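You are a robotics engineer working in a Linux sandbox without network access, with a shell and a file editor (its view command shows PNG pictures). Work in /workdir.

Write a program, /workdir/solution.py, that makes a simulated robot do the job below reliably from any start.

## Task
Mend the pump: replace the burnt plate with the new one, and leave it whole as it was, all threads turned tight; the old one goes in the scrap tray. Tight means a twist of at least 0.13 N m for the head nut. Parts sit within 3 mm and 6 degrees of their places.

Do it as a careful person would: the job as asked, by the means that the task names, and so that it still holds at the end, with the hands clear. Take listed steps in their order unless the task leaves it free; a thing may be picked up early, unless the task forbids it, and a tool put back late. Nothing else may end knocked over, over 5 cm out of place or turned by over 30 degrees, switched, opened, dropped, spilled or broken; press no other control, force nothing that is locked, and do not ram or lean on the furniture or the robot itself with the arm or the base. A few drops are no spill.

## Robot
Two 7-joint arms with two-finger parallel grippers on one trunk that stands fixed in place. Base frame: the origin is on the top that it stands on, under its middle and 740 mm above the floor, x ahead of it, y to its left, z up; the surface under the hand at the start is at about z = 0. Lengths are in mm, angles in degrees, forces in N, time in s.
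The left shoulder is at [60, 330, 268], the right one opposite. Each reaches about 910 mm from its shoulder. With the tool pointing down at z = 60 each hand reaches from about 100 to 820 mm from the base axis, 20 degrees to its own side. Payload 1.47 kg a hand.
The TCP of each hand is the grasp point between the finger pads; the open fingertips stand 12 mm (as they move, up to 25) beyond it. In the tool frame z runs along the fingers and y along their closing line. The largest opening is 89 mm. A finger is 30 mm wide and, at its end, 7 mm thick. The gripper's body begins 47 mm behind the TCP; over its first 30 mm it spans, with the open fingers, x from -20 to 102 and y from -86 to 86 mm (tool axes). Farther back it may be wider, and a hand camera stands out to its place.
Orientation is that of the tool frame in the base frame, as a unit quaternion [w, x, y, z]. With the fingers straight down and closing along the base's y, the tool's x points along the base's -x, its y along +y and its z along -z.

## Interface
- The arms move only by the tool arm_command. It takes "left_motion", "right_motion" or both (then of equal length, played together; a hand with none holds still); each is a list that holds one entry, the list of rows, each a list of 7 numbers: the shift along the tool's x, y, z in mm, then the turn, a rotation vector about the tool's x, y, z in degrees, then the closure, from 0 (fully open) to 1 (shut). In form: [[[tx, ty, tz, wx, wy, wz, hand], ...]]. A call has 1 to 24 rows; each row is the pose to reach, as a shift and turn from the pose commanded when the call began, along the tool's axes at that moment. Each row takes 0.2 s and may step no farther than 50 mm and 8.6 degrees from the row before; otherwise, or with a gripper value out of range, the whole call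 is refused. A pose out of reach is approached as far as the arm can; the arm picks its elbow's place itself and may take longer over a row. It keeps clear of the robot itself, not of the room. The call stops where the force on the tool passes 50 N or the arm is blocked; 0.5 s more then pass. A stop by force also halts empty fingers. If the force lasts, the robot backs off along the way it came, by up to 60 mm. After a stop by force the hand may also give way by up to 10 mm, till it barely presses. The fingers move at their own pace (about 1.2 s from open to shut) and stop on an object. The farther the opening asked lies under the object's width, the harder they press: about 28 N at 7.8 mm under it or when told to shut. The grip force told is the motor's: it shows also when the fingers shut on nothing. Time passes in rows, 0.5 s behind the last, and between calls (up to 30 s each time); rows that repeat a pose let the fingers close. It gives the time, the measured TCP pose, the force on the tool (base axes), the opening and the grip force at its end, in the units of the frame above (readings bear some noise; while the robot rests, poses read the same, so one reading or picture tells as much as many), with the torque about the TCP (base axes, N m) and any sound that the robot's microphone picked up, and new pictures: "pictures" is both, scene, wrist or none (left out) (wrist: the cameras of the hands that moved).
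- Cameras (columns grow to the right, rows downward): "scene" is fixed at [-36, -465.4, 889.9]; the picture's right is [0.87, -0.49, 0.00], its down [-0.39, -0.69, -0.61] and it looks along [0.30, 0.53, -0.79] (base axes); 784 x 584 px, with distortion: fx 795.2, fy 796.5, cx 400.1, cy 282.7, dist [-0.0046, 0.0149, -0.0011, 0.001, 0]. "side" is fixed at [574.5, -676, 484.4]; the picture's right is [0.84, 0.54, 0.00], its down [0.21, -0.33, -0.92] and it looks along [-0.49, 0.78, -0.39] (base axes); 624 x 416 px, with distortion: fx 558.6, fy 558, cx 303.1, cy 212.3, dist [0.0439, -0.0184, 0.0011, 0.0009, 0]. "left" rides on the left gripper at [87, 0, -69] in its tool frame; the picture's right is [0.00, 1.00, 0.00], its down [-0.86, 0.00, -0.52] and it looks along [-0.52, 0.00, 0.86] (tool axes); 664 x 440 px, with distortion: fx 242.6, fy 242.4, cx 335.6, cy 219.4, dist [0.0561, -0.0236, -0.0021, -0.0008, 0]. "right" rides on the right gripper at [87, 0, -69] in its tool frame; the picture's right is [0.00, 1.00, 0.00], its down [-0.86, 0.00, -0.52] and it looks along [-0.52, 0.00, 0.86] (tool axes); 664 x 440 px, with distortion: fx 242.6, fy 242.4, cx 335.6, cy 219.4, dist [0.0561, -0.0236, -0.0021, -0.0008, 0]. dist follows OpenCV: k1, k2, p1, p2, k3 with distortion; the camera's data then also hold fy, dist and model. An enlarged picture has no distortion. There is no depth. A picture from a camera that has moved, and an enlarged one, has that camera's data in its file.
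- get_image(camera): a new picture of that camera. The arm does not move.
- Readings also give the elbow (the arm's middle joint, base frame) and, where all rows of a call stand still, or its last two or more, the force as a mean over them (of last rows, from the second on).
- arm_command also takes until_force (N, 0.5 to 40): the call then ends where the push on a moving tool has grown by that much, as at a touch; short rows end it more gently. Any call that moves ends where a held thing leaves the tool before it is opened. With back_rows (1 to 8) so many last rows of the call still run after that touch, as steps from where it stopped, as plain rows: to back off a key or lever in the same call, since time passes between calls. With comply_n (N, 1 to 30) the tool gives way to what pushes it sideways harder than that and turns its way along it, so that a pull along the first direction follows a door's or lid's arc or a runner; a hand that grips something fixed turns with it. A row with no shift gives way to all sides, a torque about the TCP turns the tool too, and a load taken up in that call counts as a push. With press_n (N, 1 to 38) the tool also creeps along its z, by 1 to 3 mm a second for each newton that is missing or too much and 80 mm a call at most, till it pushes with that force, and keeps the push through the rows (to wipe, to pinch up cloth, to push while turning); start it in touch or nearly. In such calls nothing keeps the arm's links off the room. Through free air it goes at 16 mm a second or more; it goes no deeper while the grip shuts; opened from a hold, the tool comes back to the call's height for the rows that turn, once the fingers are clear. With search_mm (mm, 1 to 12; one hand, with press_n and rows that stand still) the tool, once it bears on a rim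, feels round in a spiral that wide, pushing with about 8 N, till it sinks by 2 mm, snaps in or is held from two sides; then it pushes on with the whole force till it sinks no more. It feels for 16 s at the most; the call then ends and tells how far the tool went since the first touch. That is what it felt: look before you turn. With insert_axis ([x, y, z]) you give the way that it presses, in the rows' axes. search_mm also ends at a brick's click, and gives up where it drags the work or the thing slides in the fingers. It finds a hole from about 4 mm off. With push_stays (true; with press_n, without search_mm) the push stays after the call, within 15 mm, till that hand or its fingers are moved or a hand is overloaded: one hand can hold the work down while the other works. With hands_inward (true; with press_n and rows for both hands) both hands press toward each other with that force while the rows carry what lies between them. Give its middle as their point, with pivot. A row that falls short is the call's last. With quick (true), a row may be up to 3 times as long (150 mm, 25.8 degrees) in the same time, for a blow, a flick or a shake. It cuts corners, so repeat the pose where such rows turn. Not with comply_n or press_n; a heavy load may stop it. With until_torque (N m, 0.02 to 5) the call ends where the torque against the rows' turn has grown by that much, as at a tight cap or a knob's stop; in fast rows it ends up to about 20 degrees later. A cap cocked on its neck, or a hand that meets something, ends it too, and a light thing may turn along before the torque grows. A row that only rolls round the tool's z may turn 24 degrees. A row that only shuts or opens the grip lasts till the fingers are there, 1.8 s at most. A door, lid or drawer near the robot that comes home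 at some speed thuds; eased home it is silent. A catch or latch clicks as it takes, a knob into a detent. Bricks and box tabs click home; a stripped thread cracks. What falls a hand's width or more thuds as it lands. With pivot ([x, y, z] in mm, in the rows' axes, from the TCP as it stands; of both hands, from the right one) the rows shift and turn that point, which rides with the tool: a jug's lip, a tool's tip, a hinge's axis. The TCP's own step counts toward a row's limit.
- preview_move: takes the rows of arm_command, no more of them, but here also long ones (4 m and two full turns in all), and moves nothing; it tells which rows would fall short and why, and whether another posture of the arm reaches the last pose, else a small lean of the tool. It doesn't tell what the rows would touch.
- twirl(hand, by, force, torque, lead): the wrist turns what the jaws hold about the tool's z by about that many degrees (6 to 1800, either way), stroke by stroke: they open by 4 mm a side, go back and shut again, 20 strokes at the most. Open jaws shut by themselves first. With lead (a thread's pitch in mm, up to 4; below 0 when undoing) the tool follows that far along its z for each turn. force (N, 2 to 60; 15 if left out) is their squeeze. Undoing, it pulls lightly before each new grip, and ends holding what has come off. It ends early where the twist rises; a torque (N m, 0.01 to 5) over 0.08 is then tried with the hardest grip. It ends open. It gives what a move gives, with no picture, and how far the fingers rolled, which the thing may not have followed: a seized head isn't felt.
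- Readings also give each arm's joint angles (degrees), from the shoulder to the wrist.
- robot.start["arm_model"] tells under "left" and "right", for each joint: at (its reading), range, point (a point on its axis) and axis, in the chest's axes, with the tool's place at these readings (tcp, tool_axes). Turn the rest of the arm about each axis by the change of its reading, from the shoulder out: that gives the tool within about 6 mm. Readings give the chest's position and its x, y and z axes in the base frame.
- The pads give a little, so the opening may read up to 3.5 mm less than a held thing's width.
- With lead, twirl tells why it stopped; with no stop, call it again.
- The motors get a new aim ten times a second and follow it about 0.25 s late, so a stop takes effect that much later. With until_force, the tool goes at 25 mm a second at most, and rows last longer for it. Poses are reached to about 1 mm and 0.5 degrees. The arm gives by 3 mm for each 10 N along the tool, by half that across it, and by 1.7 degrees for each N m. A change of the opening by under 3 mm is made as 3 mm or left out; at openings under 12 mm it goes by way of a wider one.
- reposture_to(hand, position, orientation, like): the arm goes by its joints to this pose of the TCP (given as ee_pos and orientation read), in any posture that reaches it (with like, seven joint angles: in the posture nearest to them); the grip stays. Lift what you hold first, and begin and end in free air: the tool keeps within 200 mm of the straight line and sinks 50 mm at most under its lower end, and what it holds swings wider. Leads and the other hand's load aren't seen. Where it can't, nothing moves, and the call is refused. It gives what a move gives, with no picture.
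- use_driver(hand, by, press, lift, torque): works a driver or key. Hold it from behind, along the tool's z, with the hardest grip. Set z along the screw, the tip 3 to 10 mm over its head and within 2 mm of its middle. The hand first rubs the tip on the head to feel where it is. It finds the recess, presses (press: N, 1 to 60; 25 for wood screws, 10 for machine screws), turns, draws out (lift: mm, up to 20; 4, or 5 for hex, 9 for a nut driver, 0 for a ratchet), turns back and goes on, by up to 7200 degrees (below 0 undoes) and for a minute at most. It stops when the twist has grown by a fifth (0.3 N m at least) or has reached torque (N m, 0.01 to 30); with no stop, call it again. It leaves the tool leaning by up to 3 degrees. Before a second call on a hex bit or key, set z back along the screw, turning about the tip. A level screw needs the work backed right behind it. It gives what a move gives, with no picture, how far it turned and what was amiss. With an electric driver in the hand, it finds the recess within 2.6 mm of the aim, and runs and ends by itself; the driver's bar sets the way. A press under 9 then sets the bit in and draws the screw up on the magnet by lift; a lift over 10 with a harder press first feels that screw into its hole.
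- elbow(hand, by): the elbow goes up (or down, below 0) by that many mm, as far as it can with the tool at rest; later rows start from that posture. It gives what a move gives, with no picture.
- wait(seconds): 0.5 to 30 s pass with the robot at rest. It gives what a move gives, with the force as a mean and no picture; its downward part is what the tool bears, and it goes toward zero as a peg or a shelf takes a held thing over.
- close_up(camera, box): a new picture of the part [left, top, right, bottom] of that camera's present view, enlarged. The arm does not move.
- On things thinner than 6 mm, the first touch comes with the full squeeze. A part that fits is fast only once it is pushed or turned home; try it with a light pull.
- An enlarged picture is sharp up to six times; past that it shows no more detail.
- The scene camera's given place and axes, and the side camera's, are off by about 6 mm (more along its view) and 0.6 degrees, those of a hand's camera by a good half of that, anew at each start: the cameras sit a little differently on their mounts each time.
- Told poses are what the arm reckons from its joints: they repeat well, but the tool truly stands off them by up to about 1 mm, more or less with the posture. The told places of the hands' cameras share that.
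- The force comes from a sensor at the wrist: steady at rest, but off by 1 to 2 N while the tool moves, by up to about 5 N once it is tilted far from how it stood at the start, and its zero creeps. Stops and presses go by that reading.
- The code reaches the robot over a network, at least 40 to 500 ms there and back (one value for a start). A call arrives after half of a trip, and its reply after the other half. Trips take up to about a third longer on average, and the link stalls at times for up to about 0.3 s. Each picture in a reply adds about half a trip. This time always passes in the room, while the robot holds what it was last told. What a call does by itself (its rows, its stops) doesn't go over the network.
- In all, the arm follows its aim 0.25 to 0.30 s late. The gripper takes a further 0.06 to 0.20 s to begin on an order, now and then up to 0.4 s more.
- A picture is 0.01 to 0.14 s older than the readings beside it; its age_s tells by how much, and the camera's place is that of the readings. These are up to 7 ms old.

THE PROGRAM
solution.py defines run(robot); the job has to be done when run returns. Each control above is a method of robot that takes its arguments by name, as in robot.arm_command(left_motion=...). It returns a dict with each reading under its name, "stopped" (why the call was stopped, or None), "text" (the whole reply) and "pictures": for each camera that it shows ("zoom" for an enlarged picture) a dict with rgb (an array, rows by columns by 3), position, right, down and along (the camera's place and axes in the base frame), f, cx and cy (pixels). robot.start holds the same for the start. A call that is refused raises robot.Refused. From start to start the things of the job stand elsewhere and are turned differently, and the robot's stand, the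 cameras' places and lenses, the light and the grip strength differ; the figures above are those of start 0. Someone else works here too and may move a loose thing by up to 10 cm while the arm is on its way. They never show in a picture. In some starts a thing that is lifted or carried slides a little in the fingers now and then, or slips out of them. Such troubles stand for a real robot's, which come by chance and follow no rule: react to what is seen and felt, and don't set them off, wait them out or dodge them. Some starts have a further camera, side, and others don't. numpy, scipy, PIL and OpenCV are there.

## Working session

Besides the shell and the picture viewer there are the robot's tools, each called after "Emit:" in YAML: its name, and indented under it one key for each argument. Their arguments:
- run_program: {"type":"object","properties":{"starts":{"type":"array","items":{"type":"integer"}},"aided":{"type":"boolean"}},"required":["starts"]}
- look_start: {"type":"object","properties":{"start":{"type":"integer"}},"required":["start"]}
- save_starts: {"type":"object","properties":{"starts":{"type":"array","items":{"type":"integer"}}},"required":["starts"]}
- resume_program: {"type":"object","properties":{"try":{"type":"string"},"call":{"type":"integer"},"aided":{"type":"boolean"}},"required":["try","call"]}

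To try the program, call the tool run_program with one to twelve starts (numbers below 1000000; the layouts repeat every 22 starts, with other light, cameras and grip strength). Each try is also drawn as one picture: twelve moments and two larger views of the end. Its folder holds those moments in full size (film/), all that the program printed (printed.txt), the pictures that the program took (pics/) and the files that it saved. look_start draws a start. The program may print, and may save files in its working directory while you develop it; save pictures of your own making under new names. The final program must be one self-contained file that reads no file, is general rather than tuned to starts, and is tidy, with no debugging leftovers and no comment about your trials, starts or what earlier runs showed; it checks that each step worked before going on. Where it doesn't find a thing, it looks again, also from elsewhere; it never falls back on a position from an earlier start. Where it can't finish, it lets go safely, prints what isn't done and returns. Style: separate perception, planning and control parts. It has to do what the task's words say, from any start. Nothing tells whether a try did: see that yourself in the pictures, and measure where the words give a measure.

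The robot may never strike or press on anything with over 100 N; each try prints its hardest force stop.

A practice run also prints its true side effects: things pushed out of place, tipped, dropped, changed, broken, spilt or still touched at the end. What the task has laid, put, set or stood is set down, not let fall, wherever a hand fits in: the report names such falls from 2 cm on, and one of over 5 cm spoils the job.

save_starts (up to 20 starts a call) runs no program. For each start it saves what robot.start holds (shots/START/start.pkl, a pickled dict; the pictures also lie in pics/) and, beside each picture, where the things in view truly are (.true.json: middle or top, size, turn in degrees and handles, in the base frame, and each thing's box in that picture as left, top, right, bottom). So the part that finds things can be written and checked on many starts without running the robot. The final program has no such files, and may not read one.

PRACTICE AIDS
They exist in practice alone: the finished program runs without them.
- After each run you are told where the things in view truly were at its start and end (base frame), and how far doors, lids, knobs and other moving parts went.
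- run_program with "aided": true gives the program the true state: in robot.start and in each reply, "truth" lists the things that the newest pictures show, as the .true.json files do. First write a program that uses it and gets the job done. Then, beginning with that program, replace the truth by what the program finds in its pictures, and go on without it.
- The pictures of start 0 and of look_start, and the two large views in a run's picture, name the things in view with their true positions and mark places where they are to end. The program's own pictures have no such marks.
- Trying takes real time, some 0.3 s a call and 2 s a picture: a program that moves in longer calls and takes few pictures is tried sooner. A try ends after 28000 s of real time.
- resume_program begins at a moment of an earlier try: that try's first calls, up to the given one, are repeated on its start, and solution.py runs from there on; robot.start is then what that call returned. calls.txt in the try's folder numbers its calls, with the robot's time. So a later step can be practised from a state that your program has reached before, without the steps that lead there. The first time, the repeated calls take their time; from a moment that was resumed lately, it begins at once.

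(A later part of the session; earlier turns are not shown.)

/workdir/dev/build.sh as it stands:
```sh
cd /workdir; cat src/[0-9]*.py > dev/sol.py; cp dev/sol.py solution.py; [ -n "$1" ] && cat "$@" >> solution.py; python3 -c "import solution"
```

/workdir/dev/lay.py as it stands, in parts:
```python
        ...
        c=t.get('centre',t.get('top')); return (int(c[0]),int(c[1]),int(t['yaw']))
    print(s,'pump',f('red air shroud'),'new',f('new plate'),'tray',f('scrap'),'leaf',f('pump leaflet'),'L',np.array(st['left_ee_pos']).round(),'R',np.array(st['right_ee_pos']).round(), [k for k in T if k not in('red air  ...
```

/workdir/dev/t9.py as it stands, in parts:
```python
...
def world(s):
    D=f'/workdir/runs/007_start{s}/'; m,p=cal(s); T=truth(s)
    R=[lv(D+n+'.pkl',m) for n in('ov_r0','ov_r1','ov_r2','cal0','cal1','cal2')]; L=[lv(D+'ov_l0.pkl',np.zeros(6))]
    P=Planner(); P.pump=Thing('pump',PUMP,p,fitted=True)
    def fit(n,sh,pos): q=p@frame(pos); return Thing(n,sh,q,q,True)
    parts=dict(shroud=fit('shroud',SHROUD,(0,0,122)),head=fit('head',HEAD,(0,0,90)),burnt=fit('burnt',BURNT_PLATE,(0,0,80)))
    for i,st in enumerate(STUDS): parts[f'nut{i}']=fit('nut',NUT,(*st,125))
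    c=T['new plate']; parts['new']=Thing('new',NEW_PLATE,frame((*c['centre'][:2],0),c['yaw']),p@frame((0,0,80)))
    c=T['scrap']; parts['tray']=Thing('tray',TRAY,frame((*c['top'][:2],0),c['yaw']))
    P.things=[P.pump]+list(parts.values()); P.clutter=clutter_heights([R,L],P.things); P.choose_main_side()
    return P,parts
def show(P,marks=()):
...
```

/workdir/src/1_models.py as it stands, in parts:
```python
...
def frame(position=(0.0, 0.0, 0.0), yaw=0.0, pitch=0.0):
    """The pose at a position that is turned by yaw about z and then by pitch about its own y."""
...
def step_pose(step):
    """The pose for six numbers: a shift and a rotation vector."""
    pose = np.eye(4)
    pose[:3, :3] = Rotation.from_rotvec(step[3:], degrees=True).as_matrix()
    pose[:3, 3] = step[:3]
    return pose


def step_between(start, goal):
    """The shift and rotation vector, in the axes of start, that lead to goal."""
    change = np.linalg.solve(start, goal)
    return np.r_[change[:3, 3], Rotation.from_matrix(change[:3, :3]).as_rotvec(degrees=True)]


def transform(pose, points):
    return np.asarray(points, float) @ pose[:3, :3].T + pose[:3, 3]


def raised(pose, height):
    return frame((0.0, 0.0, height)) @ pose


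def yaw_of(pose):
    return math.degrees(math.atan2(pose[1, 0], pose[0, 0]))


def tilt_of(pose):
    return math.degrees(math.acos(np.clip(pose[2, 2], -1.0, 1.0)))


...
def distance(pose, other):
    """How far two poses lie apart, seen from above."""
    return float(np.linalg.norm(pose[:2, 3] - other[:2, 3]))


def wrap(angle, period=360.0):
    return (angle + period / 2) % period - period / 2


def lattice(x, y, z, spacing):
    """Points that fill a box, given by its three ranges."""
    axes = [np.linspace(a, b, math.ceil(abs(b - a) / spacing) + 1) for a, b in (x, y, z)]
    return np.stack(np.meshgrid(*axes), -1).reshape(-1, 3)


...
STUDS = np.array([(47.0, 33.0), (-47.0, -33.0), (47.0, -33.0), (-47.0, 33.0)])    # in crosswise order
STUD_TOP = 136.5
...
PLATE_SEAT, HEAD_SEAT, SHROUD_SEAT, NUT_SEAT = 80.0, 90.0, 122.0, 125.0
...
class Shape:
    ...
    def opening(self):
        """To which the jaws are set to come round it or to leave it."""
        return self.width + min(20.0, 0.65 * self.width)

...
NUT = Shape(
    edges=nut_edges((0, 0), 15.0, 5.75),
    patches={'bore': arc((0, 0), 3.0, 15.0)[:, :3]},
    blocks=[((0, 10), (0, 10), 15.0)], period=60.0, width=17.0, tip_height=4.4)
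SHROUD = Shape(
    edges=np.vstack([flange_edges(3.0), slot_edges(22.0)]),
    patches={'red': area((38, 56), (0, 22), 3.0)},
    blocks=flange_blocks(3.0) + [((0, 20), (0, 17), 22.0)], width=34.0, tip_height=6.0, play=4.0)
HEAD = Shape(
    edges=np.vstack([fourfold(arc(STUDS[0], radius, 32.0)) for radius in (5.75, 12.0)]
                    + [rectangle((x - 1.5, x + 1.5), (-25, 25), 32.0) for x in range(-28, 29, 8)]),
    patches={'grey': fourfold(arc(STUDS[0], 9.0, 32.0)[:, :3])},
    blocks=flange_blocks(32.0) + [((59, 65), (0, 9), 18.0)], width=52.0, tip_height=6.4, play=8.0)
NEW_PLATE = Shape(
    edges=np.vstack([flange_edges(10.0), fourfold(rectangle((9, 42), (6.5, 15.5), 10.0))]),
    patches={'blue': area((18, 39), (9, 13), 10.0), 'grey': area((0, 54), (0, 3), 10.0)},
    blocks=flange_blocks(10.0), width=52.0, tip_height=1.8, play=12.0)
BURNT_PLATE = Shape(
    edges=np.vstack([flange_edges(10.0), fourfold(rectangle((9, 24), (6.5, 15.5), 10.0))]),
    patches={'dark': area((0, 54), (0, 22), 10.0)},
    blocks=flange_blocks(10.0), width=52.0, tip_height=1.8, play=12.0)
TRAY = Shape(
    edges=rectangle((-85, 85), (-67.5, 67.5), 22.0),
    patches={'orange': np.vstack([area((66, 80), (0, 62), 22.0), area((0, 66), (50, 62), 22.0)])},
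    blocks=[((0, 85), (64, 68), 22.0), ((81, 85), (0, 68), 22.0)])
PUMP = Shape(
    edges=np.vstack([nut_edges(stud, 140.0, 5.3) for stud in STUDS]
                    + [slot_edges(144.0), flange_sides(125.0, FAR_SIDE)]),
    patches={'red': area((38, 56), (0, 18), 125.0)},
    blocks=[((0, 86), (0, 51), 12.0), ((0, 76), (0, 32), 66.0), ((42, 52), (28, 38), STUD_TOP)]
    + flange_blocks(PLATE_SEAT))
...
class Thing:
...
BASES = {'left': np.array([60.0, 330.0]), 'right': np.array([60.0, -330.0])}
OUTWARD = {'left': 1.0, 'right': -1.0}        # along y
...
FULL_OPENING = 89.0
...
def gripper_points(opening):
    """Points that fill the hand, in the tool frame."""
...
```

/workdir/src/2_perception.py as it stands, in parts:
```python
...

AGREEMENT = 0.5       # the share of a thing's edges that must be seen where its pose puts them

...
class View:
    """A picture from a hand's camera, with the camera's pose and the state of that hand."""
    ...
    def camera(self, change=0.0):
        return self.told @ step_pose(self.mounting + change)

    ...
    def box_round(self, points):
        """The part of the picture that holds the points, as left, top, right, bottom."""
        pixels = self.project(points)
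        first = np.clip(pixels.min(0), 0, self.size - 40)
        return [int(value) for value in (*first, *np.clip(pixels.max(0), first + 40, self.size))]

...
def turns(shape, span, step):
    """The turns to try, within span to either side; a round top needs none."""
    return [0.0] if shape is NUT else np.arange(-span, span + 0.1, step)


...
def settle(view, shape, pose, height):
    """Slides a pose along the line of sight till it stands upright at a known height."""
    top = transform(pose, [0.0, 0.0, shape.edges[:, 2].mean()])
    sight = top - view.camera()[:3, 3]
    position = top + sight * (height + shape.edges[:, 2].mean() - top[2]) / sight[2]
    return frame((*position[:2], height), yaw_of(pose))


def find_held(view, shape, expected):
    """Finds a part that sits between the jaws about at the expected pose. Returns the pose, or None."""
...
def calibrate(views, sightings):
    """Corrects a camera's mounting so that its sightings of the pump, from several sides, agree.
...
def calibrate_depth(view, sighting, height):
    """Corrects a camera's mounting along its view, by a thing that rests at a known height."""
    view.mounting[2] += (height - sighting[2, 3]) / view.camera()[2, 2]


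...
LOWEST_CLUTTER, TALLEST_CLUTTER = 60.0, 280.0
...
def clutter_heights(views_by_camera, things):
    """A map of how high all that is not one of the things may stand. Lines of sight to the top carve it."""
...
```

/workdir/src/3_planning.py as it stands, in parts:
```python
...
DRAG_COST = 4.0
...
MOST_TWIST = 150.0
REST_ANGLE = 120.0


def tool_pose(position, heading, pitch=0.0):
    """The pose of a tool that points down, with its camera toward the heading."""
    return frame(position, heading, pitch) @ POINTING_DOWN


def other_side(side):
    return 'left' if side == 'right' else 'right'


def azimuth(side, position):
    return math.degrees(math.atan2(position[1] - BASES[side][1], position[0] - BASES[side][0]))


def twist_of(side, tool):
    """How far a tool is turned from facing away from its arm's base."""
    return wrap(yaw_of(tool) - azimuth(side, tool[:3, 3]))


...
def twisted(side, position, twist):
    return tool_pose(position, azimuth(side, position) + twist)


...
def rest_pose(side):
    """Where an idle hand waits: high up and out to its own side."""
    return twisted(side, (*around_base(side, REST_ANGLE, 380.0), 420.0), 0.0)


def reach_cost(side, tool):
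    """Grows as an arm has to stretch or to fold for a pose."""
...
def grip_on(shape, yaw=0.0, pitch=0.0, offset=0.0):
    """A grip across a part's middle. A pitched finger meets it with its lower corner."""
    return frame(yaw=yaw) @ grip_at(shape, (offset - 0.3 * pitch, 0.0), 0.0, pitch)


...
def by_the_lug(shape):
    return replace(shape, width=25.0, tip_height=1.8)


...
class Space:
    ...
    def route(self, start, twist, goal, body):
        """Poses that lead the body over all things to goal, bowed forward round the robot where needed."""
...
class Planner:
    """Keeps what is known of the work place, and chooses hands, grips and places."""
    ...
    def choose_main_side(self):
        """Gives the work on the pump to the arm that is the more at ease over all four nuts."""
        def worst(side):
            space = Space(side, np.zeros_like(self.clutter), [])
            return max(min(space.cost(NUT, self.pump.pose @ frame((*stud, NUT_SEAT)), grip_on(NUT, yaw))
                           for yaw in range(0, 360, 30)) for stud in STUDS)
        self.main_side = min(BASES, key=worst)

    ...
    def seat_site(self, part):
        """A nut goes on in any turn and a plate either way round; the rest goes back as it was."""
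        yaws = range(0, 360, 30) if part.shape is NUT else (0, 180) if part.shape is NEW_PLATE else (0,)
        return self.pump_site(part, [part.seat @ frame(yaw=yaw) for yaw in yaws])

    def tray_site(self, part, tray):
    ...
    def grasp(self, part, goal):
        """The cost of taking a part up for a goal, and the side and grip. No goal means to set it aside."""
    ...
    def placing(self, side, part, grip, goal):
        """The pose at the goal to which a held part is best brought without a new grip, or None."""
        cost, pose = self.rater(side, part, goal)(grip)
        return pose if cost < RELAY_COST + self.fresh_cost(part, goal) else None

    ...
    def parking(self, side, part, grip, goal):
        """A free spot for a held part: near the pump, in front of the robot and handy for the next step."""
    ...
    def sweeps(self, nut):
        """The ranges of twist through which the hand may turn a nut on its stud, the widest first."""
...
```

```bash
cd /workdir && cat > src/4_control.py <<'E'


# ======================================================================================================
# Control
# ======================================================================================================

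MOST_ROWS = 24
SQUEEZE = 9.0         # how far under a part's width the jaws are told to close


class Setback(Exception):
    """A step did not work out; it may be tried again."""


class Hand:
    """One arm with its gripper and camera."""

    def __init__(self, robot, side):
        self.robot, self.side = robot, side
        self.readings = robot.start
        self.opening = FULL_OPENING       # as last asked
        self.load = None                  # the part between the jaws
        self.grip = None                  # the tool's pose in that part's frame
        self.mounting = np.zeros(6)
        self.calibrated = False
        self.lens = View(robot.start['pictures'][side], self.pose, self.opening, self.mounting)

    def read(self, name):
        return self.readings[f'{self.side}_{name}']

    @property
    def pose(self):
        pose = frame(self.read('ee_pos'))
        pose[:3, :3] = Rotation.from_quat(np.roll(self.read('orientation'), -1)).as_matrix()
        return pose

    @property
    def twist(self):
        """Like twist_of, but counted the way round in which the wrist is wound."""
        wound = OUTWARD[self.side] * self.read('joint angles')[6]
        return wound + wrap(twist_of(self.side, self.pose) - wound)

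    @property
    def load_pose(self):
        return self.pose @ np.linalg.inv(self.grip)

    @property
    def body(self):
        """Points that fill the hand and the underside of its load, in the tool frame."""
        if self.load is None:
            return gripper_points(self.opening)
        return np.vstack([gripper_points(self.load.shape.width),
                          transform(np.linalg.inv(self.grip), self.load.shape.underside)])

    def holds(self, shape):
        return -4.0 < self.read('width') - shape.width < 4.0

    def motion(self, steps):
        """The argument for steps; a step's seventh number, where it has one, is a new opening."""
        rows = []
        for step in steps:
            self.opening = step[6] if len(step) > 6 else self.opening
            rows.append([float(value) for value in (*step[:6], 1.0 - self.opening / FULL_OPENING)])
        return {f'{self.side}_motion': [rows]}

    def play(self, steps, **options):
        """Runs steps from the present pose; returns whether they were stopped."""
        self.readings = self.robot.arm_command(**self.motion(steps), **options)
        return bool(self.readings['stopped'])

    def set_opening(self, opening):
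        self.play([[0, 0, 0, 0, 0, 0, opening]])

    def follow(self, poses, stride=30.0, **options):
        """Moves through poses in rows of at most stride mm; returns whether it was stopped."""
        poses = list(poses)
        while poses:
            start = last = self.pose
            steps = []
            while poses and len(steps) < MOST_ROWS:
                step = step_between(last, poses[0])
                count = math.ceil(max(np.linalg.norm(step[:3]) / stride, np.linalg.norm(step[3:]) / 8.0))
                last = poses.pop(0) if count <= 1 else last @ step_pose(step / count)
                steps.append(step_between(start, last))
            if self.play(steps, **options):
                return True
            miss = step_between(self.pose, last)
            if np.linalg.norm(miss[:3]) > 7.0 or np.linalg.norm(miss[3:]) > 4.0:
                raise Setback('the arm fell short of a pose')
        return False

    def travel(self, route):
        """Follows a route through free air, and keeps the elbow up."""
        for first in range(0, len(route), 20):
            if self.follow(route[first:first + 20]):
                raise Setback('the arm was stopped on its way')
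            self.readings = self.robot.elbow(hand=self.side, by=300)

    def reaches(self, poses):
        reply = self.robot.preview_move(**self.motion([step_between(self.pose, pose) for pose in poses]))
        return 'fall short' not in reply['text']

    def ease_to(self, goal, force=8.0):
        """Moves with care; returns whether it got there without a touch."""
        return not self.follow([goal], 10.0, until_force=force)

    def creep_to(self, goal, force=4.0):
        """Like ease_to, but so slowly that a touch is a gentle one."""
        return not self.follow([goal], 1.5, until_force=force)

    def roll(self, angle, rate=24.0, lead=0.0, **options):
        """Turns about the tool's axis, clockwise from above, and sinks by lead for each whole turn."""
        angles = np.linspace(0.0, angle, math.ceil(abs(angle) / rate) + 1)[1:]
        return self.play([[0, 0, lead * turned / 360, 0, 0, wrap(turned)] for turned in angles], **options)

    def is_held_down(self, slack_force):
        """Pulls lightly on what the jaws hold; tells whether it resists, and then takes the pull off."""
        start = self.pose
        self.play([[0, 0, -1.5, 0, 0, 0]] * 2)
        resists = self.read('force')[2] < slack_force - 1.5 or not self.creep_to(raised(start, 5.0))
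        self.follow([start])
        return resists

    def view(self, picture):
        load = self.load and transform(self.load_pose, self.load.shape.outline)
        return View(picture, self.pose, self.read('width'), self.mounting, load)

    def look(self):
        return self.view(self.robot.get_image(camera=self.side)['pictures'][self.side])

    def close_up(self, points):
        """An enlarged view of the place where the points are."""
        box = self.lens.box_round(transform(self.lens.tool @ np.linalg.inv(self.pose), points))
        return self.view(self.robot.close_up(camera=self.side, box=box)['pictures']['zoom'])
E
cat > src/5_job.py <<'E'


# ======================================================================================================
# The job
# ======================================================================================================

TRIES = 8
THREAD_TURNS = 6.3            # from where a nut's thread catches to its seat
SNUG, TIGHT = 0.1, 0.25       # N m
ASIDE, TO_TRAY, TO_SEAT = 'set aside', 'put in the scrap tray', 'fitted'


def surroundings(shape, pose, margin):
    """The corners of a box round the edges by which a thing is known."""
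    (x, y), z = np.abs(shape.edges[:, :2]).max(0) + margin, shape.edges[:, 2]
    return transform(pose, lattice((-x, x), (-y, y), (z.min(), z.max()), 1000.0))


class Job:
    def __init__(self, robot):
        self.hands = {side: Hand(robot, side) for side in BASES}
        self.planner = Planner()
        self.views = {side: [] for side in BASES}
        self.sweeps = {}          # for each nut, the range of twist in which the hand can turn it
        self.stage = 'finding the things'

    # --- The steps in their order ---------------------------------------------------------------------

    def mend(self):
        self.insist(self.survey)
        self.insist(self.measure_pump)
        stand_ins = self.planner.stand_ins(self.new_plate)
        self.planner.things += stand_ins
        for part in [*self.nuts, self.shroud, self.head]:
            self.bring(part, ASIDE)
        self.bring(self.burnt_plate, TO_TRAY)
        self.planner.things = [thing for thing in self.planner.things if thing not in stand_ins]
        for part in [self.new_plate, self.head, self.shroud, *self.nuts]:
            self.bring(part, TO_SEAT)
        for nut in self.nuts:
            self.stage = f'tightening the {nut.name}'
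            self.insist(self.tighten, nut)
        self.stage = 'the last check'
        self.insist(self.inspect)

    def insist(self, step, *arguments):
        """Repeats a step till it says that it is done."""
        for _ in range(TRIES):
            try:
                if step(*arguments):
                    return
            except Setback as setback:
                print(f'While {self.stage}: {setback}.')
                self.note_setback()
        raise Setback('it did not work after several tries')

    def note_setback(self):
        """Keeps the next try away from the present poses, and notices a load that is gone."""
        for hand in self.hands.values():
            if hand.load and not hand.holds(hand.load.shape):
                hand.load.pose = frame((*hand.load_pose[:2, 3], 0.0), yaw_of(hand.load_pose))
                hand.load = None

    def leave(self):
        """Sets down what is still held, and takes the hands out of the way."""
        for hand in self.hands.values():
            if hand.load:
                self.bring(hand.load, ASIDE)
        for hand in self.hands.values():
            self.rest(hand)

    # --- Moving about ---------------------------------------------------------------------------------

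    def go(self, hand, goal):
        space = self.planner.space(hand.side, hand.load)
        hand.travel(space.route(hand.pose, hand.twist, goal, hand.body))

    def rest(self, hand):
        if distance(hand.pose, rest_pose(hand.side)) > 20.0:
            self.go(hand, rest_pose(hand.side))

    def call_up(self, side=None):
        """The hand of a side, or the main one, with the other hand out of its way."""
        side = side or self.planner.main_side
        self.rest(self.hands[other_side(side)])
        return self.hands[side]

    def fail_at(self, hand, tool, reason):
        self.planner.failures[hand.side].append(tool)
        raise Setback(reason)

    # --- Looking --------------------------------------------------------------------------------------

    def survey(self):
        """Looks over the top with each hand, from other places each time, and finds pump, plate and tray."""
        x, heading = [(350.0, 0.0), (280.0, 30.0), (420.0, -30.0)][len(self.views['right']) // 3 % 3]
        for hand in self.hands.values():
            for y in (100.0, 330.0, 560.0):
                self.go(hand, tool_pose((x, OUTWARD[hand.side] * y, 400.0), OUTWARD[hand.side] * heading))
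                self.views[hand.side].append(hand.look())
            self.rest(hand)
        things = []
        for name, shape in (('pump', PUMP), ('new plate', NEW_PLATE), ('scrap tray', TRAY)):
            pose, score = search(sum(self.views.values(), []), shape, frame((250.0, 0.0, 0.0)), (280, 800),
                                 range(0, 180, 6), 3.0)
            if score < LIKENESS:
                raise Setback(f'the {name} is not to be seen')
            things.append(Thing(name, shape, pose))
        self.pump, self.new_plate, self.tray = self.planner.things = things
        self.pump.fitted, self.planner.pump = True, self.pump
        self.planner.choose_main_side()
        return True

    def look_down_on_pump(self, hand, twist, height):
        """Takes the hand over the pump and returns a close view of its top."""
        self.go(hand, twisted(hand.side, (*self.pump.pose[:2, 3], height), twist) @ frame((-15.0, 0.0, 0.0)))
        return hand.close_up(surroundings(PUMP, self.pump.pose, 22.0))

    def measure_pump(self):
        """Sees the pump from three sides, which sets the camera right, too, and maps the room round it."""
        hand = self.call_up()
        self.map_clutter(TALLEST_CLUTTER / 2)
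        views, sightings = [], []
        for twist in (-100.0, 0.0, 100.0):
            views.append(self.look_down_on_pump(hand, twist, 235.0))
            sightings.append(find_resting(views[-1], PUMP, self.pump.pose, 21.0))
            self.views[hand.side].append(hand.look())
            if sightings[-1] is None:
                self.survey()
                raise Setback('the pump is not where it seemed to be')
        self.pump.pose, hand.calibrated = calibrate(views, sightings), True
        self.map_clutter()

        def fitted(name, shape, position):
            seat = self.pump.pose @ frame(position)
            return Thing(name, shape, seat, seat, True)

        self.nuts = [fitted(f'nut {number}', NUT, (*stud, NUT_SEAT)) for number, stud in enumerate(STUDS, 1)]
        self.shroud = fitted('shroud', SHROUD, (0.0, 0.0, SHROUD_SEAT))
        self.head = fitted('cylinder head', HEAD, (0.0, 0.0, HEAD_SEAT))
        self.burnt_plate = fitted('burnt plate', BURNT_PLATE, (0.0, 0.0, PLATE_SEAT))
        self.new_plate.seat = self.burnt_plate.seat
        self.planner.things += [*self.nuts, self.shroud, self.head, self.burnt_plate]
        return True

    def map_clutter(self, _=None):
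        self.planner.clutter = clutter_heights(self.views.values(), self.planner.things)

    def sight(self, hand, shape, expected):
        """The pose of a thing that should rest near the expected one, as seen from here; or None."""
        view = hand.close_up(surroundings(shape, expected, 22.0))
        pose = find_resting(view, shape, expected, 0.0 if hand.calibrated else 21.0)
        if pose is not None and not hand.calibrated:
            calibrate_depth(view, pose, expected[2, 3])
            pose, hand.calibrated = find_resting(view, shape, expected, 0.0), True
        return None if pose is None else settle(view, shape, pose, expected[2, 3])

    def find_again(self, hand, thing):
        """Looks from several places for a thing that is not where it was."""
        shape, last = thing.shape, frame((*thing.pose[:2, 3], 0.0), yaw_of(thing.pose))
        taken = [other.pose for other in self.planner.things if other.shape is shape and other is not thing]
        area = lattice((-170, 170), (-170, 170), (0, 0), 170.0) + last[:3, 3]
        for shift in ((0, 0), (60, 150), (60, -150), (-90, 0), (150, 0)):
            position = last[:3, 3] + [*shift, 330.0] - [90.0 * bool(hand.load), 0.0, 0.0]
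            lookout = tool_pose((max(position[0], 240.0), *position[1:]), 0.0)
            if math.isinf(reach_cost(hand.side, lookout)):
                continue
            self.go(hand, lookout)
            rough, score = search([hand.close_up(area)], shape, last, (170, 170), turns(shape, 90, 5),
                                  1.0 if shape is NUT else 2.0, taken)
            pose = self.sight(hand, shape, rough) if score > LIKENESS else None
            if pose is not None:
                thing.pose, thing.fitted = pose, False
                return
        raise Setback(f'the {thing.name} is not to be found')

    def confirm(self, hand, thing):
        """Looks at a thing and brings its pose up to date; tells whether it was where it was thought."""
        pose = self.sight(hand, thing.shape, thing.pose)
        if pose is None:
            print(f'The {thing.name} is not where it was; looking for it.')
            self.find_again(hand, thing)
            return False
        in_place, thing.pose = distance(pose, thing.pose) < 6.0, pose
        return in_place

    def check_grip(self, hand):
        """Sees how the load sits in the jaws now; tells whether that could be made out."""
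        shape = hand.load.shape
        if not hand.holds(shape):
            raise Setback(f'the {hand.load.name} has slipped out')
        view = hand.close_up(surroundings(shape, hand.load_pose, 10.0))
        view.covered = None
        pose = find_held(view, shape, hand.load_pose)
        if pose is not None:
            hand.grip = np.linalg.solve(pose, hand.pose)
        return pose is not None

    def inspect(self):
        hand = self.call_up()
        if find_resting(self.look_down_on_pump(hand, 0.0, 235.0), PUMP, self.pump.pose, 0.0) is None:
            raise Setback('the pump does not look whole')
        return True

    # --- Carrying parts -------------------------------------------------------------------------------

    def bring(self, part, aim):
        self.stage = f'the {part.name} was being {aim}'
        self.insist(self.carry, part, aim)

    def site(self, part, aim):
        if aim == ASIDE:
            return None
        return self.planner.seat_site(part) if aim == TO_SEAT else self.planner.tray_site(part, self.tray)

    def carry(self, part, aim):
        """Takes a part one stretch of its way; tells whether that was the last one."""
        hand = next((hand for hand in self.hands.values() if hand.load), None)
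        if hand is None:
            hand = self.unscrew(part) if part.fitted and part.shape is NUT else self.take(part, self.site(part, aim))
        return hand is not None and self.put(hand, part, aim)

    def take(self, part, goal):
        """Takes a part up and returns the hand; returns None if it had to be sought or dragged first."""
        cost, choice = self.planner.grasp(part, goal)
        if goal and cost > DRAG_COST:
            drag_cost, drag = self.planner.drag(part, goal)
            if drag_cost < cost:
                return self.drag(part, *drag)
        if choice is None:
            raise Setback('no hand can get at it')
        hand, grip = self.call_up(choice[0]), choice[1]
        if not self.close_on(hand, part, part.shape, grip):
            return None
        self.lift(hand, part, grip)
        return hand

    def close_on(self, hand, part, shape, grip):
        """Grips a part, unless a look from above shows that it has been moved."""
        space = self.planner.space(hand.side, part)
        hand.opening = shape.opening
        self.go(hand, space.hover(shape, part.pose, grip))
        if not self.confirm(hand, part):
            return False
        tool = part.pose @ grip
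        above = raised(tool, hand.pose[2, 3] - tool[2, 3])
        if not hand.reaches([above, tool]):
            self.fail_at(hand, tool, 'the arm cannot take that grip')
        hand.follow([above])
        if not hand.ease_to(tool):
            hand.follow([above])
            self.fail_at(hand, tool, 'the hand met something on its way down')
        hand.set_opening(shape.width - SQUEEZE)
        if not hand.holds(shape):
            hand.set_opening(shape.opening)
            hand.follow([above])
            self.fail_at(hand, tool, 'the jaws did not close on it')
        return True

    def lift(self, hand, part, grip):
        hover = self.planner.space(hand.side, part).hover(part.shape, part.pose, grip)
        hand.load, hand.grip, part.fitted = part, grip, False
        if not hand.ease_to(raised(hand.pose, hover[2, 3] - hand.pose[2, 3]), 18.0):
            raise Setback('it did not come up freely')

    def drag(self, part, grip, end):
        hand, shape = self.call_up(), by_the_lug(part.shape)
        if self.close_on(hand, part, shape, grip):
            start = hand.pose
            hand.ease_to(frame(end[:3, 3] - part.pose[:3, 3]) @ start, 15.0)
            part.pose = frame((*(hand.pose - start)[:2, 3], 0.0)) @ part.pose
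            hand.set_opening(shape.opening)
            hand.follow([raised(hand.pose, 50.0)])

    def put(self, hand, part, aim):
        """Brings a held part to its aim, or else sets it down for a better grip; tells which it was."""
        goal = self.site(part, aim)
        pose = self.planner.placing(hand.side, part, hand.grip, goal) if self.check_grip(hand) and goal else None
        if pose is None:
            pose = self.planner.parking(hand.side, part, hand.grip, goal)
            if pose is None:
                raise Setback('there is no room to set it down')
            self.set_down(hand, part, pose)
            return aim == ASIDE
        if aim == TO_TRAY:
            return self.put_in_tray(hand, part, pose)
        return self.screw_on(hand, part) if part.shape is NUT else self.fit(hand, part, pose)

    def hold_over(self, hand, part, pose):
        """Carries the load to straight over a pose and sees that it has not slid much on the way."""
        planned = pose @ hand.grip
        self.go(hand, self.planner.space(hand.side, part).hover(part.shape, pose, hand.grip))
        self.check_grip(hand)
        tool = pose @ hand.grip
        if np.abs(step_between(planned, tool)).max() > 5.0:
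            raise Setback('it has slid in the fingers')
        above = raised(tool, hand.pose[2, 3] - tool[2, 3])
        if not hand.reaches([above, tool]):
            self.fail_at(hand, tool, 'the arm cannot reach that place')
        hand.follow([above])
        return above

    def lower_and_release(self, hand, part, pose, above):
        """Lowers the load till it rests at the pose's height, lets go and looks at it."""
        tool = pose @ hand.grip
        if not hand.ease_to(raised(tool, 7.0)) or hand.creep_to(raised(tool, -7.0)) \
                or hand.pose[2, 3] > tool[2, 3] + 4.0 or not hand.holds(part.shape):
            hand.follow([raised(hand.pose, above[2, 3] - hand.pose[2, 3])])
            self.fail_at(hand, tool, 'it did not come to rest at the right height')
        self.release(hand, pose)
        hand.follow([above])

    def release(self, hand, pose):
        hand.load.pose = pose
        hand.set_opening(hand.load.shape.opening)
        hand.load = None

    def set_down(self, hand, part, pose):
        self.lower_and_release(hand, part, pose, self.hold_over(hand, part, pose))
        self.confirm(hand, part)

    def put_in_tray(self, hand, part, pose):
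        above = self.hold_over(hand, part, pose)
        if not self.confirm(hand, self.tray):
            return False
        self.lower_and_release(hand, part, pose, above)
        return self.confirm(hand, part)

    def fit(self, hand, part, pose):
        """Threads a flat part onto the four studs and lowers it to its seat."""
        above = self.hold_over(hand, part, pose)
        entry = STUD_TOP - pose[2, 3]
        for shift in [(0.0, 0.0), *FEELING_STEPS]:
            shifted = frame((*shift, 0.0)) @ pose
            tool = shifted @ hand.grip
            if hand.ease_to(raised(tool, entry + 4.0)) and hand.creep_to(raised(tool, entry - 7.0)):
                break
            hand.follow([raised(hand.pose, 4.0)])
        else:
            hand.follow([above])
            self.fail_at(hand, tool, 'it did not go onto the studs')
        self.lower_and_release(hand, part, shifted, above)
        part.pose, part.fitted = pose, True
        return self.confirm(hand, part)

    # --- Nuts -----------------------------------------------------------------------------------------

    def on_nut(self, nut, twist):
        """The tool's pose for gripping a nut on its stud with a twist."""
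        return twisted(self.planner.main_side, (nut.pose @ grip_on(NUT))[:3, 3], twist)

    def sweep(self, hand, nut):
        """The range of twist in which the arm, now over a stud, can turn the nut there."""
        if nut not in self.sweeps:
            position = (nut.seat @ grip_on(NUT))[:3, 3]
            for low, high in self.planner.sweeps(nut):
                if hand.reaches([twisted(hand.side, position, twist) for twist in range(low, high + 1, 20)]):
                    self.sweeps[nut] = low, high
                    break
            else:
                raise Setback('the arm cannot turn it')
        return self.sweeps[nut]

    def go_over_nut(self, nut):
        hand = self.call_up()
        hand.opening = NUT.opening
        self.go(hand, raised(self.on_nut(nut, sum(self.planner.sweeps(nut)[0]) / 2), 55.0))
        return hand

    def sink_round_nut(self, hand, nut, twist):
        hand.roll(hand.twist - twist)
        tool = self.on_nut(nut, twist)
        hand.follow([raised(tool, 25.0)])
        if not hand.ease_to(tool):
            raise Setback('the hand met something on its way down')

    def regrip(self, hand, nut, twist):
        """Lets go of a nut on its stud, rolls back to a twist and grips it again."""
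        hand.set_opening(NUT.opening)
        hand.roll(hand.twist - twist)
        hand.play([[*step_between(hand.pose, self.on_nut(nut, twist))]])
        hand.set_opening(NUT.width - SQUEEZE)

    def unscrew(self, nut):
        """Undoes a nut stroke by stroke, lifts it off and returns the hand."""
        hand = self.go_over_nut(nut)
        if not self.confirm(hand, nut):
            return None
        low, high = self.sweep(hand, nut)
        self.sink_round_nut(hand, nut, low)
        slack_force = hand.read('force')[2]
        hand.set_opening(NUT.width - SQUEEZE)
        for _ in range(math.ceil(10 * 360 / (high - low))):
            hand.roll(low - high, lead=THREAD_PITCH)
            nut.pose = raised(nut.pose, THREAD_PITCH * (high - low) / 360)
            if nut.pose[2, 3] > NUT_SEAT + 6.0 and not hand.is_held_down(slack_force):
                nut.pose = frame(nut.pose[:3, 3], yaw_of(hand.pose))
                self.lift(hand, nut, grip_on(NUT))
                return hand
            self.regrip(hand, nut, low)
        hand.set_opening(NUT.opening)
        raise Setback('it does not come off')

    def screw_on(self, hand, nut):
        """Starts a held nut on its stud and runs it down till it is snug."""
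        low, high = self.sweeps[nut]
        start = raised(nut.seat, THREAD_TURNS * THREAD_PITCH)
        heading = azimuth(hand.side, start[:3, 3]) + high
        pose = frame(start[:3, 3], heading - yaw_of(hand.grip))
        above = self.hold_over(hand, nut, pose)
        for shift in [(0.0, 0.0), *FEELING_STEPS]:
            tool = frame((*shift, 0.0)) @ pose @ hand.grip
            hand.ease_to(raised(tool, 6.0))
            slack_force = hand.read('force')[2]
            hand.creep_to(raised(tool, -4.0))
            hand.roll(high - low, 12.0, THREAD_PITCH, until_torque=SNUG)
            if hand.is_held_down(slack_force):
                break
            hand.follow([raised(hand.pose, 8.0)])
            hand.roll(hand.twist - high)
        else:
            hand.follow([above])
            self.fail_at(hand, tool, 'its thread did not catch')
        self.release(hand, frame(start[:3, 3] - [0.0, 0.0, THREAD_PITCH * (high - hand.twist) / 360], yaw_of(hand.pose)))
        nut.fitted = True
        self.run_down(hand, nut, SNUG)
        return True

    def run_down(self, hand, nut, torque):
        """With open jaws round a nut on its stud: turns it on till it resists with a torque."""
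        low, high = self.sweeps[nut]
        for _ in range(math.ceil(10 * 360 / (high - low))):
            flats = yaw_of(nut.pose) - azimuth(hand.side, nut.pose[:3, 3])
            self.regrip(hand, nut, high + 10 - (high + 10 - flats) % 60)
            stopped = False
            while not stopped and hand.twist > low + 3:
                near_seat = nut.pose[2, 3] < NUT_SEAT + 2.0
                before = hand.twist
                stopped = hand.roll(min(before - low, 120 if near_seat else 240), 5.0 if near_seat else 24.0,
                                    THREAD_PITCH, until_torque=torque)
                height = max(NUT_SEAT, nut.pose[2, 3] - THREAD_PITCH * (before - hand.twist) / 360)
                nut.pose = frame((*nut.pose[:2, 3], height), yaw_of(hand.pose))
            if stopped:
                hand.set_opening(NUT.opening)
                hand.follow([raised(hand.pose, 40.0)])
                return
        hand.set_opening(NUT.opening)
        raise Setback('it does not get tight')

    def tighten(self, nut):
        hand = self.go_over_nut(nut)
        self.sink_round_nut(hand, nut, self.sweeps[nut][1])
        self.run_down(hand, nut, TIGHT)
        return True


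def run(robot):
    job = Job(robot)
    try:
        job.mend()
        print('The pump is mended, and the burnt plate is in the scrap tray.')
    except (Setback, robot.Refused) as trouble:
        print(f'Not done. Gave up while {job.stage}: {trouble}.')
    try:
        job.leave()
    except (Setback, robot.Refused) as trouble:
        print(f'The hands could not be taken clear: {trouble}.')
E
python3 - <<'E'
p='/workdir/src/2_perception.py'; s=open(p).read()
s=s.replace("AGREEMENT = 0.5 ","LIKENESS = 0.12       # the least score of a search that counts as a find\nAGREEMENT = 0.5 ")
open(p,'w').write(s)
p='/workdir/src/3_planning.py'; s=open(p).read()
s=s.replace("REST_ANGLE = 120.0\n","REST_ANGLE = 120.0\nFEELING_STEPS = [(radius * math.cos(angle), radius * math.sin(angle)) for radius in (1.1, 2.2)\n                 for angle in np.radians(range(0, 360, 60))]\n")
open(p,'w').write(s)
E
cat > dev/log.py <<'E'


# ---- dev logging
import sys, time, pickle, traceback
np.set_printoptions(precision=2, suppress=True, linewidth=250)
_LOG = None; _N = [0]; _TRUTH = [None]
def L(*a):
    print(*a, file=_LOG, flush=True)
def _pz(p): return None if p is None else np.r_[p[:3, 3], yaw_of(p), tilt_of(p)]
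class _Proxy:
    def __init__(s, r): s._r = r; s.start = r.start; s.Refused = r.Refused
    def __getattr__(s, name):
        f = getattr(s._r, name)
        def call(**k):
            _N[0] += 1
            try: r = f(**k)
            except s.Refused as e: L(_N[0], name, 'REFUSED', e, str(k)[:600]); raise
            if r.get('truth'): _TRUTH[0] = r['truth']
            side = k.get('hand') or k.get('camera') or ('left' if 'left_motion' in k else 'right')
            extra = [l[:170] for l in r['text'].split('\n') if not l.startswith(('t:', 'left_', 'right_', 'chest', 'truth')) and 'joints allow' not in l]
            if name == 'preview_move': L(_N[0], 'preview', r['text'][:200].replace('\n', ' ')); return r
            if name in ('get_image', 'close_up'): return r
            g = lambda n: r[side + '_' + n]
            R = Rotation.from_quat(np.roll(g('orientation'), -1)).as_matrix()
            rows = k.get(side + '_motion', [[]])[0]
            if name == 'elbow': extra = []
            L(_N[0], name[:3], side[0], f't{r["t"]:.0f}', len(rows), np.round(rows[-1], 1) if rows else '', {a: b for a, b in k.items() if 'motion' not in a and a not in ('hand', 'by')} or '',
              'p', g('ee_pos'), f'hd {math.degrees(math.atan2(R[1,0],R[0,0])):.1f}', 'F', g('force'), 'T', g('torque'), 'w', g('width'), 'J7', round(g('joint angles')[6]), 'ez', round(g('elbow')[2]), extra or '')
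            return r
        return call
_refine0 = refine; _Q = []
def refine(*a, **k):
    r = _refine0(*a, **k); _Q.append(round(r[1], 2)); return r
def _name(shape): return next((n for n in ('NUT', 'SHROUD', 'HEAD', 'NEW_PLATE', 'BURNT_PLATE', 'TRAY', 'PUMP') if globals()[n].edges is shape.edges), '?')
_TN = dict(NUT='head nut', SHROUD='red air shroud', HEAD='finned cylinder head', NEW_PLATE='new plate', BURNT_PLATE='burnt plate', TRAY='scrap', PUMP='red air shroud')
def _tr(shape, p):
    c = [t for t in (_TRUTH[0] or []) if t['name'] == _TN[_name(shape)]]
    if not c: return ''
    t = min(c, key=lambda t: np.linalg.norm(np.array(t.get('centre', t.get('top')))[:2] - p[:2, 3]))
    return f"TRUE {t.get('centre', t.get('top'))} {t.get('yaw')} {t.get('tilt')}"
def _wrapfind(f, tag):
    def g(view, shape, expected, *a):
        _Q.clear(); p = f(view, shape, expected, *a)
        L('  #', _N[0], tag, _name(shape), 'exp', _pz(expected), 'diff', None if p is None else step_between(expected, p), _Q, _tr(shape, expected))
        if p is None or max(_Q) < 0.65 or (tag == 'held' and np.abs(step_between(expected, p)).max() > 3):
            v = copy.copy(view); v.rgb = view.rgb.astype(np.uint8)
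            pickle.dump((dict(v.__dict__), _name(shape), expected, a), open(f'v{_N[0]}_{tag}.pkl', 'wb')); cv2.imwrite(f'v{_N[0]}_{tag}.png', v.rgb[..., ::-1])
        return p
    return g
find_resting = _wrapfind(find_resting, 'rest'); find_held = _wrapfind(find_held, 'held')
_search0 = search
def search(views, shape, around, reach, *a):
    r = _search0(views, shape, around, reach, *a)
    if reach[0] > 100: L('  # search', _name(shape), _pz(r[0]), round(r[1], 2))
    return r
def _wrapm(cls, name, show=lambda r: ''):
    f = getattr(cls, name)
    def g(self, *a, **k):
        L('>>', name, *[getattr(x, 'name', x) for x in a if isinstance(x, (Thing, str))])
        try: r = f(self, *a, **k)
        except Setback as e: L('!! SETBACK in', name, e); raise
        if show(r): L('<<', name, show(r))
        return r
    setattr(cls, name, g)
for _m in ('carry', 'drag', 'find_again', 'unscrew', 'screw_on', 'fit', 'set_down', 'put_in_tray', 'tighten', 'inspect', 'measure_pump', 'leave'): _wrapm(Job, _m)
_wrapm(Planner, 'grasp', lambda r: f'{r[0]:.1f} {r[1] and (r[1][0], _pz(r[1][1]))}'); _wrapm(Planner, 'drag', lambda r: f'{r[0]:.1f}')
_run0 = run
def run(robot):
    global _LOG
    _LOG = open('log.txt', 'w'); t0 = time.time()
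    try: _run0(_Proxy(robot))
    except Exception: L(traceback.format_exc()); print(traceback.format_exc()[-600:])
    L('real', time.time() - t0)
E
sh dev/build.sh dev/log.py
```

```text
(no output)
```

Emit:
run_program:
  starts: [5,7]
  aided: true

```text
start 5: the program ran to its end; ended at 223 s after 115 calls; force stops 0; side effects: none; picture: runs/012_start5/film.png
truly, at the start (base frame, mm): new plate middle [218.0, -72.0, 5.0], turned -103.0 degrees; finned cylinder head middle [250.0, -220.0, 106.0], turned -90.0 degrees; red air shroud middle [250.0, -220.0, 133.0], turned -90.0 degrees; head nut middle [217.0, -173.0, 133.0], turned -90.0 degrees; head nut middle [283.0, -173.0, 133.0], turned -90.0 degrees; head nut middle [217.0, -267.0, 133.0], turned -90.0 degrees; head nut middle [283.0, -267.0, 133.0], turned -90.0 degrees; burnt plate middle [250.0, -220.0, 85.0], turned -90.0 degrees; scrap top [157.0, 134.0, 4.0], turned -66.0 degrees; pump leaflet middle [586.0, -259.0, 133.0], turned -77.0 degrees
truly, at the end (base frame, mm): new plate middle [218.0, -72.0, 5.0], turned -103.0 degrees; finned cylinder head middle [250.0, -220.0, 106.0], turned -90.0 degrees; red air shroud middle [250.0, -220.0, 133.0], turned -90.0 degrees; head nut middle [217.0, -173.0, 142.0], turned 135.0 degrees; head nut middle [283.0, -173.0, 133.0], turned -90.0 degrees; head nut middle [217.0, -267.0, 133.0], turned -90.0 degrees; head nut middle [283.0, -267.0, 133.0], turned -90.0 degrees; burnt plate middle [250.0, -220.0, 85.0], turned -90.0 degrees; scrap top [157.0, 134.0, 4.0], turned -66.0 degrees
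While the nut 1 was being set aside: it did not come up freely.
While the nut 1 was being set aside: the arm was stopped on its way.
While the nut 1 was being set aside: no hand can get at it.
While the nut 1 was being set aside: no hand can get at it.
While the nut 1 was being set aside: no hand can get at it.
While the nut 1 was being set aside: no hand can get at it.
While the nut 1 was being set aside: no hand can get at it.
While the nut 1 was being set aside: no hand can get at it.
Not done. Gave up while the nut 1 was being set aside: it did not work after several tries.

start 7: the program ran to its end; ended at 228 s after 108 calls; force stops 0; side effects: none; picture: runs/012_start7/film.png
truly, at the start (base frame, mm): new plate middle [321.0, -645.0, 5.0], turned 104.0 degrees; finned cylinder head middle [200.0, -470.0, 106.0], turned -90.0 degrees; red air shroud middle [200.0, -470.0, 133.0], turned -90.0 degrees; head nut middle [167.0, -423.0, 133.0], turned -90.0 degrees; head nut middle [233.0, -423.0, 133.0], turned -90.0 degrees; head nut middle [167.0, -517.0, 133.0], turned -90.0 degrees; head nut middle [233.0, -517.0, 133.0], turned -90.0 degrees; burnt plate middle [200.0, -470.0, 85.0], turned -90.0 degrees; scrap top [182.0, -203.0, 4.0], turned -89.0 degrees; red-handled valve middle [265.0, 39.0, 38.0], turned -90.0 degrees; push-in gauge middle [217.0, 39.0, 32.0], turned -90.0 degrees; push-in coupler middle [272.0, 93.0, 40.0], turned -90.0 degrees; white flow valve middle [211.0, 93.0, 35.0], turned -90.0 degrees; bronze silencer middle [162.0, 39.0, 36.0], turned -90.0 degrees; push-in coupler middle [272.0, 147.0, 40.0], turned -90.0 degrees; pump leaflet middle [521.0, -257.0, 133.0], turned -106.0 degrees
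truly, at the end (base frame, mm): new plate middle [321.0, -645.0, 5.0], turned 104.0 degrees; finned cylinder head middle [200.0, -470.0, 106.0], turned -90.0 degrees; red air shroud middle [200.0, -470.0, 133.0], turned -90.0 degrees; head nut middle [167.0, -423.0, 142.0], turned -70.0 degrees; head nut middle [233.0, -423.0, 133.0], turned -90.0 degrees; head nut middle [167.0, -517.0, 133.0], turned -90.0 degrees; head nut middle [233.0, -517.0, 133.0], turned -90.0 degrees; burnt plate middle [200.0, -470.0, 85.0], turned -90.0 degrees; scrap top [182.0, -203.0, 4.0], turned -89.0 degrees
While the nut 1 was being set aside: it did not come up freely.
While the nut 1 was being set aside: the arm was stopped on its way.
While the nut 1 was being set aside: no hand can get at it.
While the nut 1 was being set aside: no hand can get at it.
While the nut 1 was being set aside: no hand can get at it.
While the nut 1 was being set aside: no hand can get at it.
While the nut 1 was being set aside: no hand can get at it.
While the nut 1 was being set aside: no hand can get at it.
Not done. Gave up while the nut 1 was being set aside: it did not work after several tries.
```

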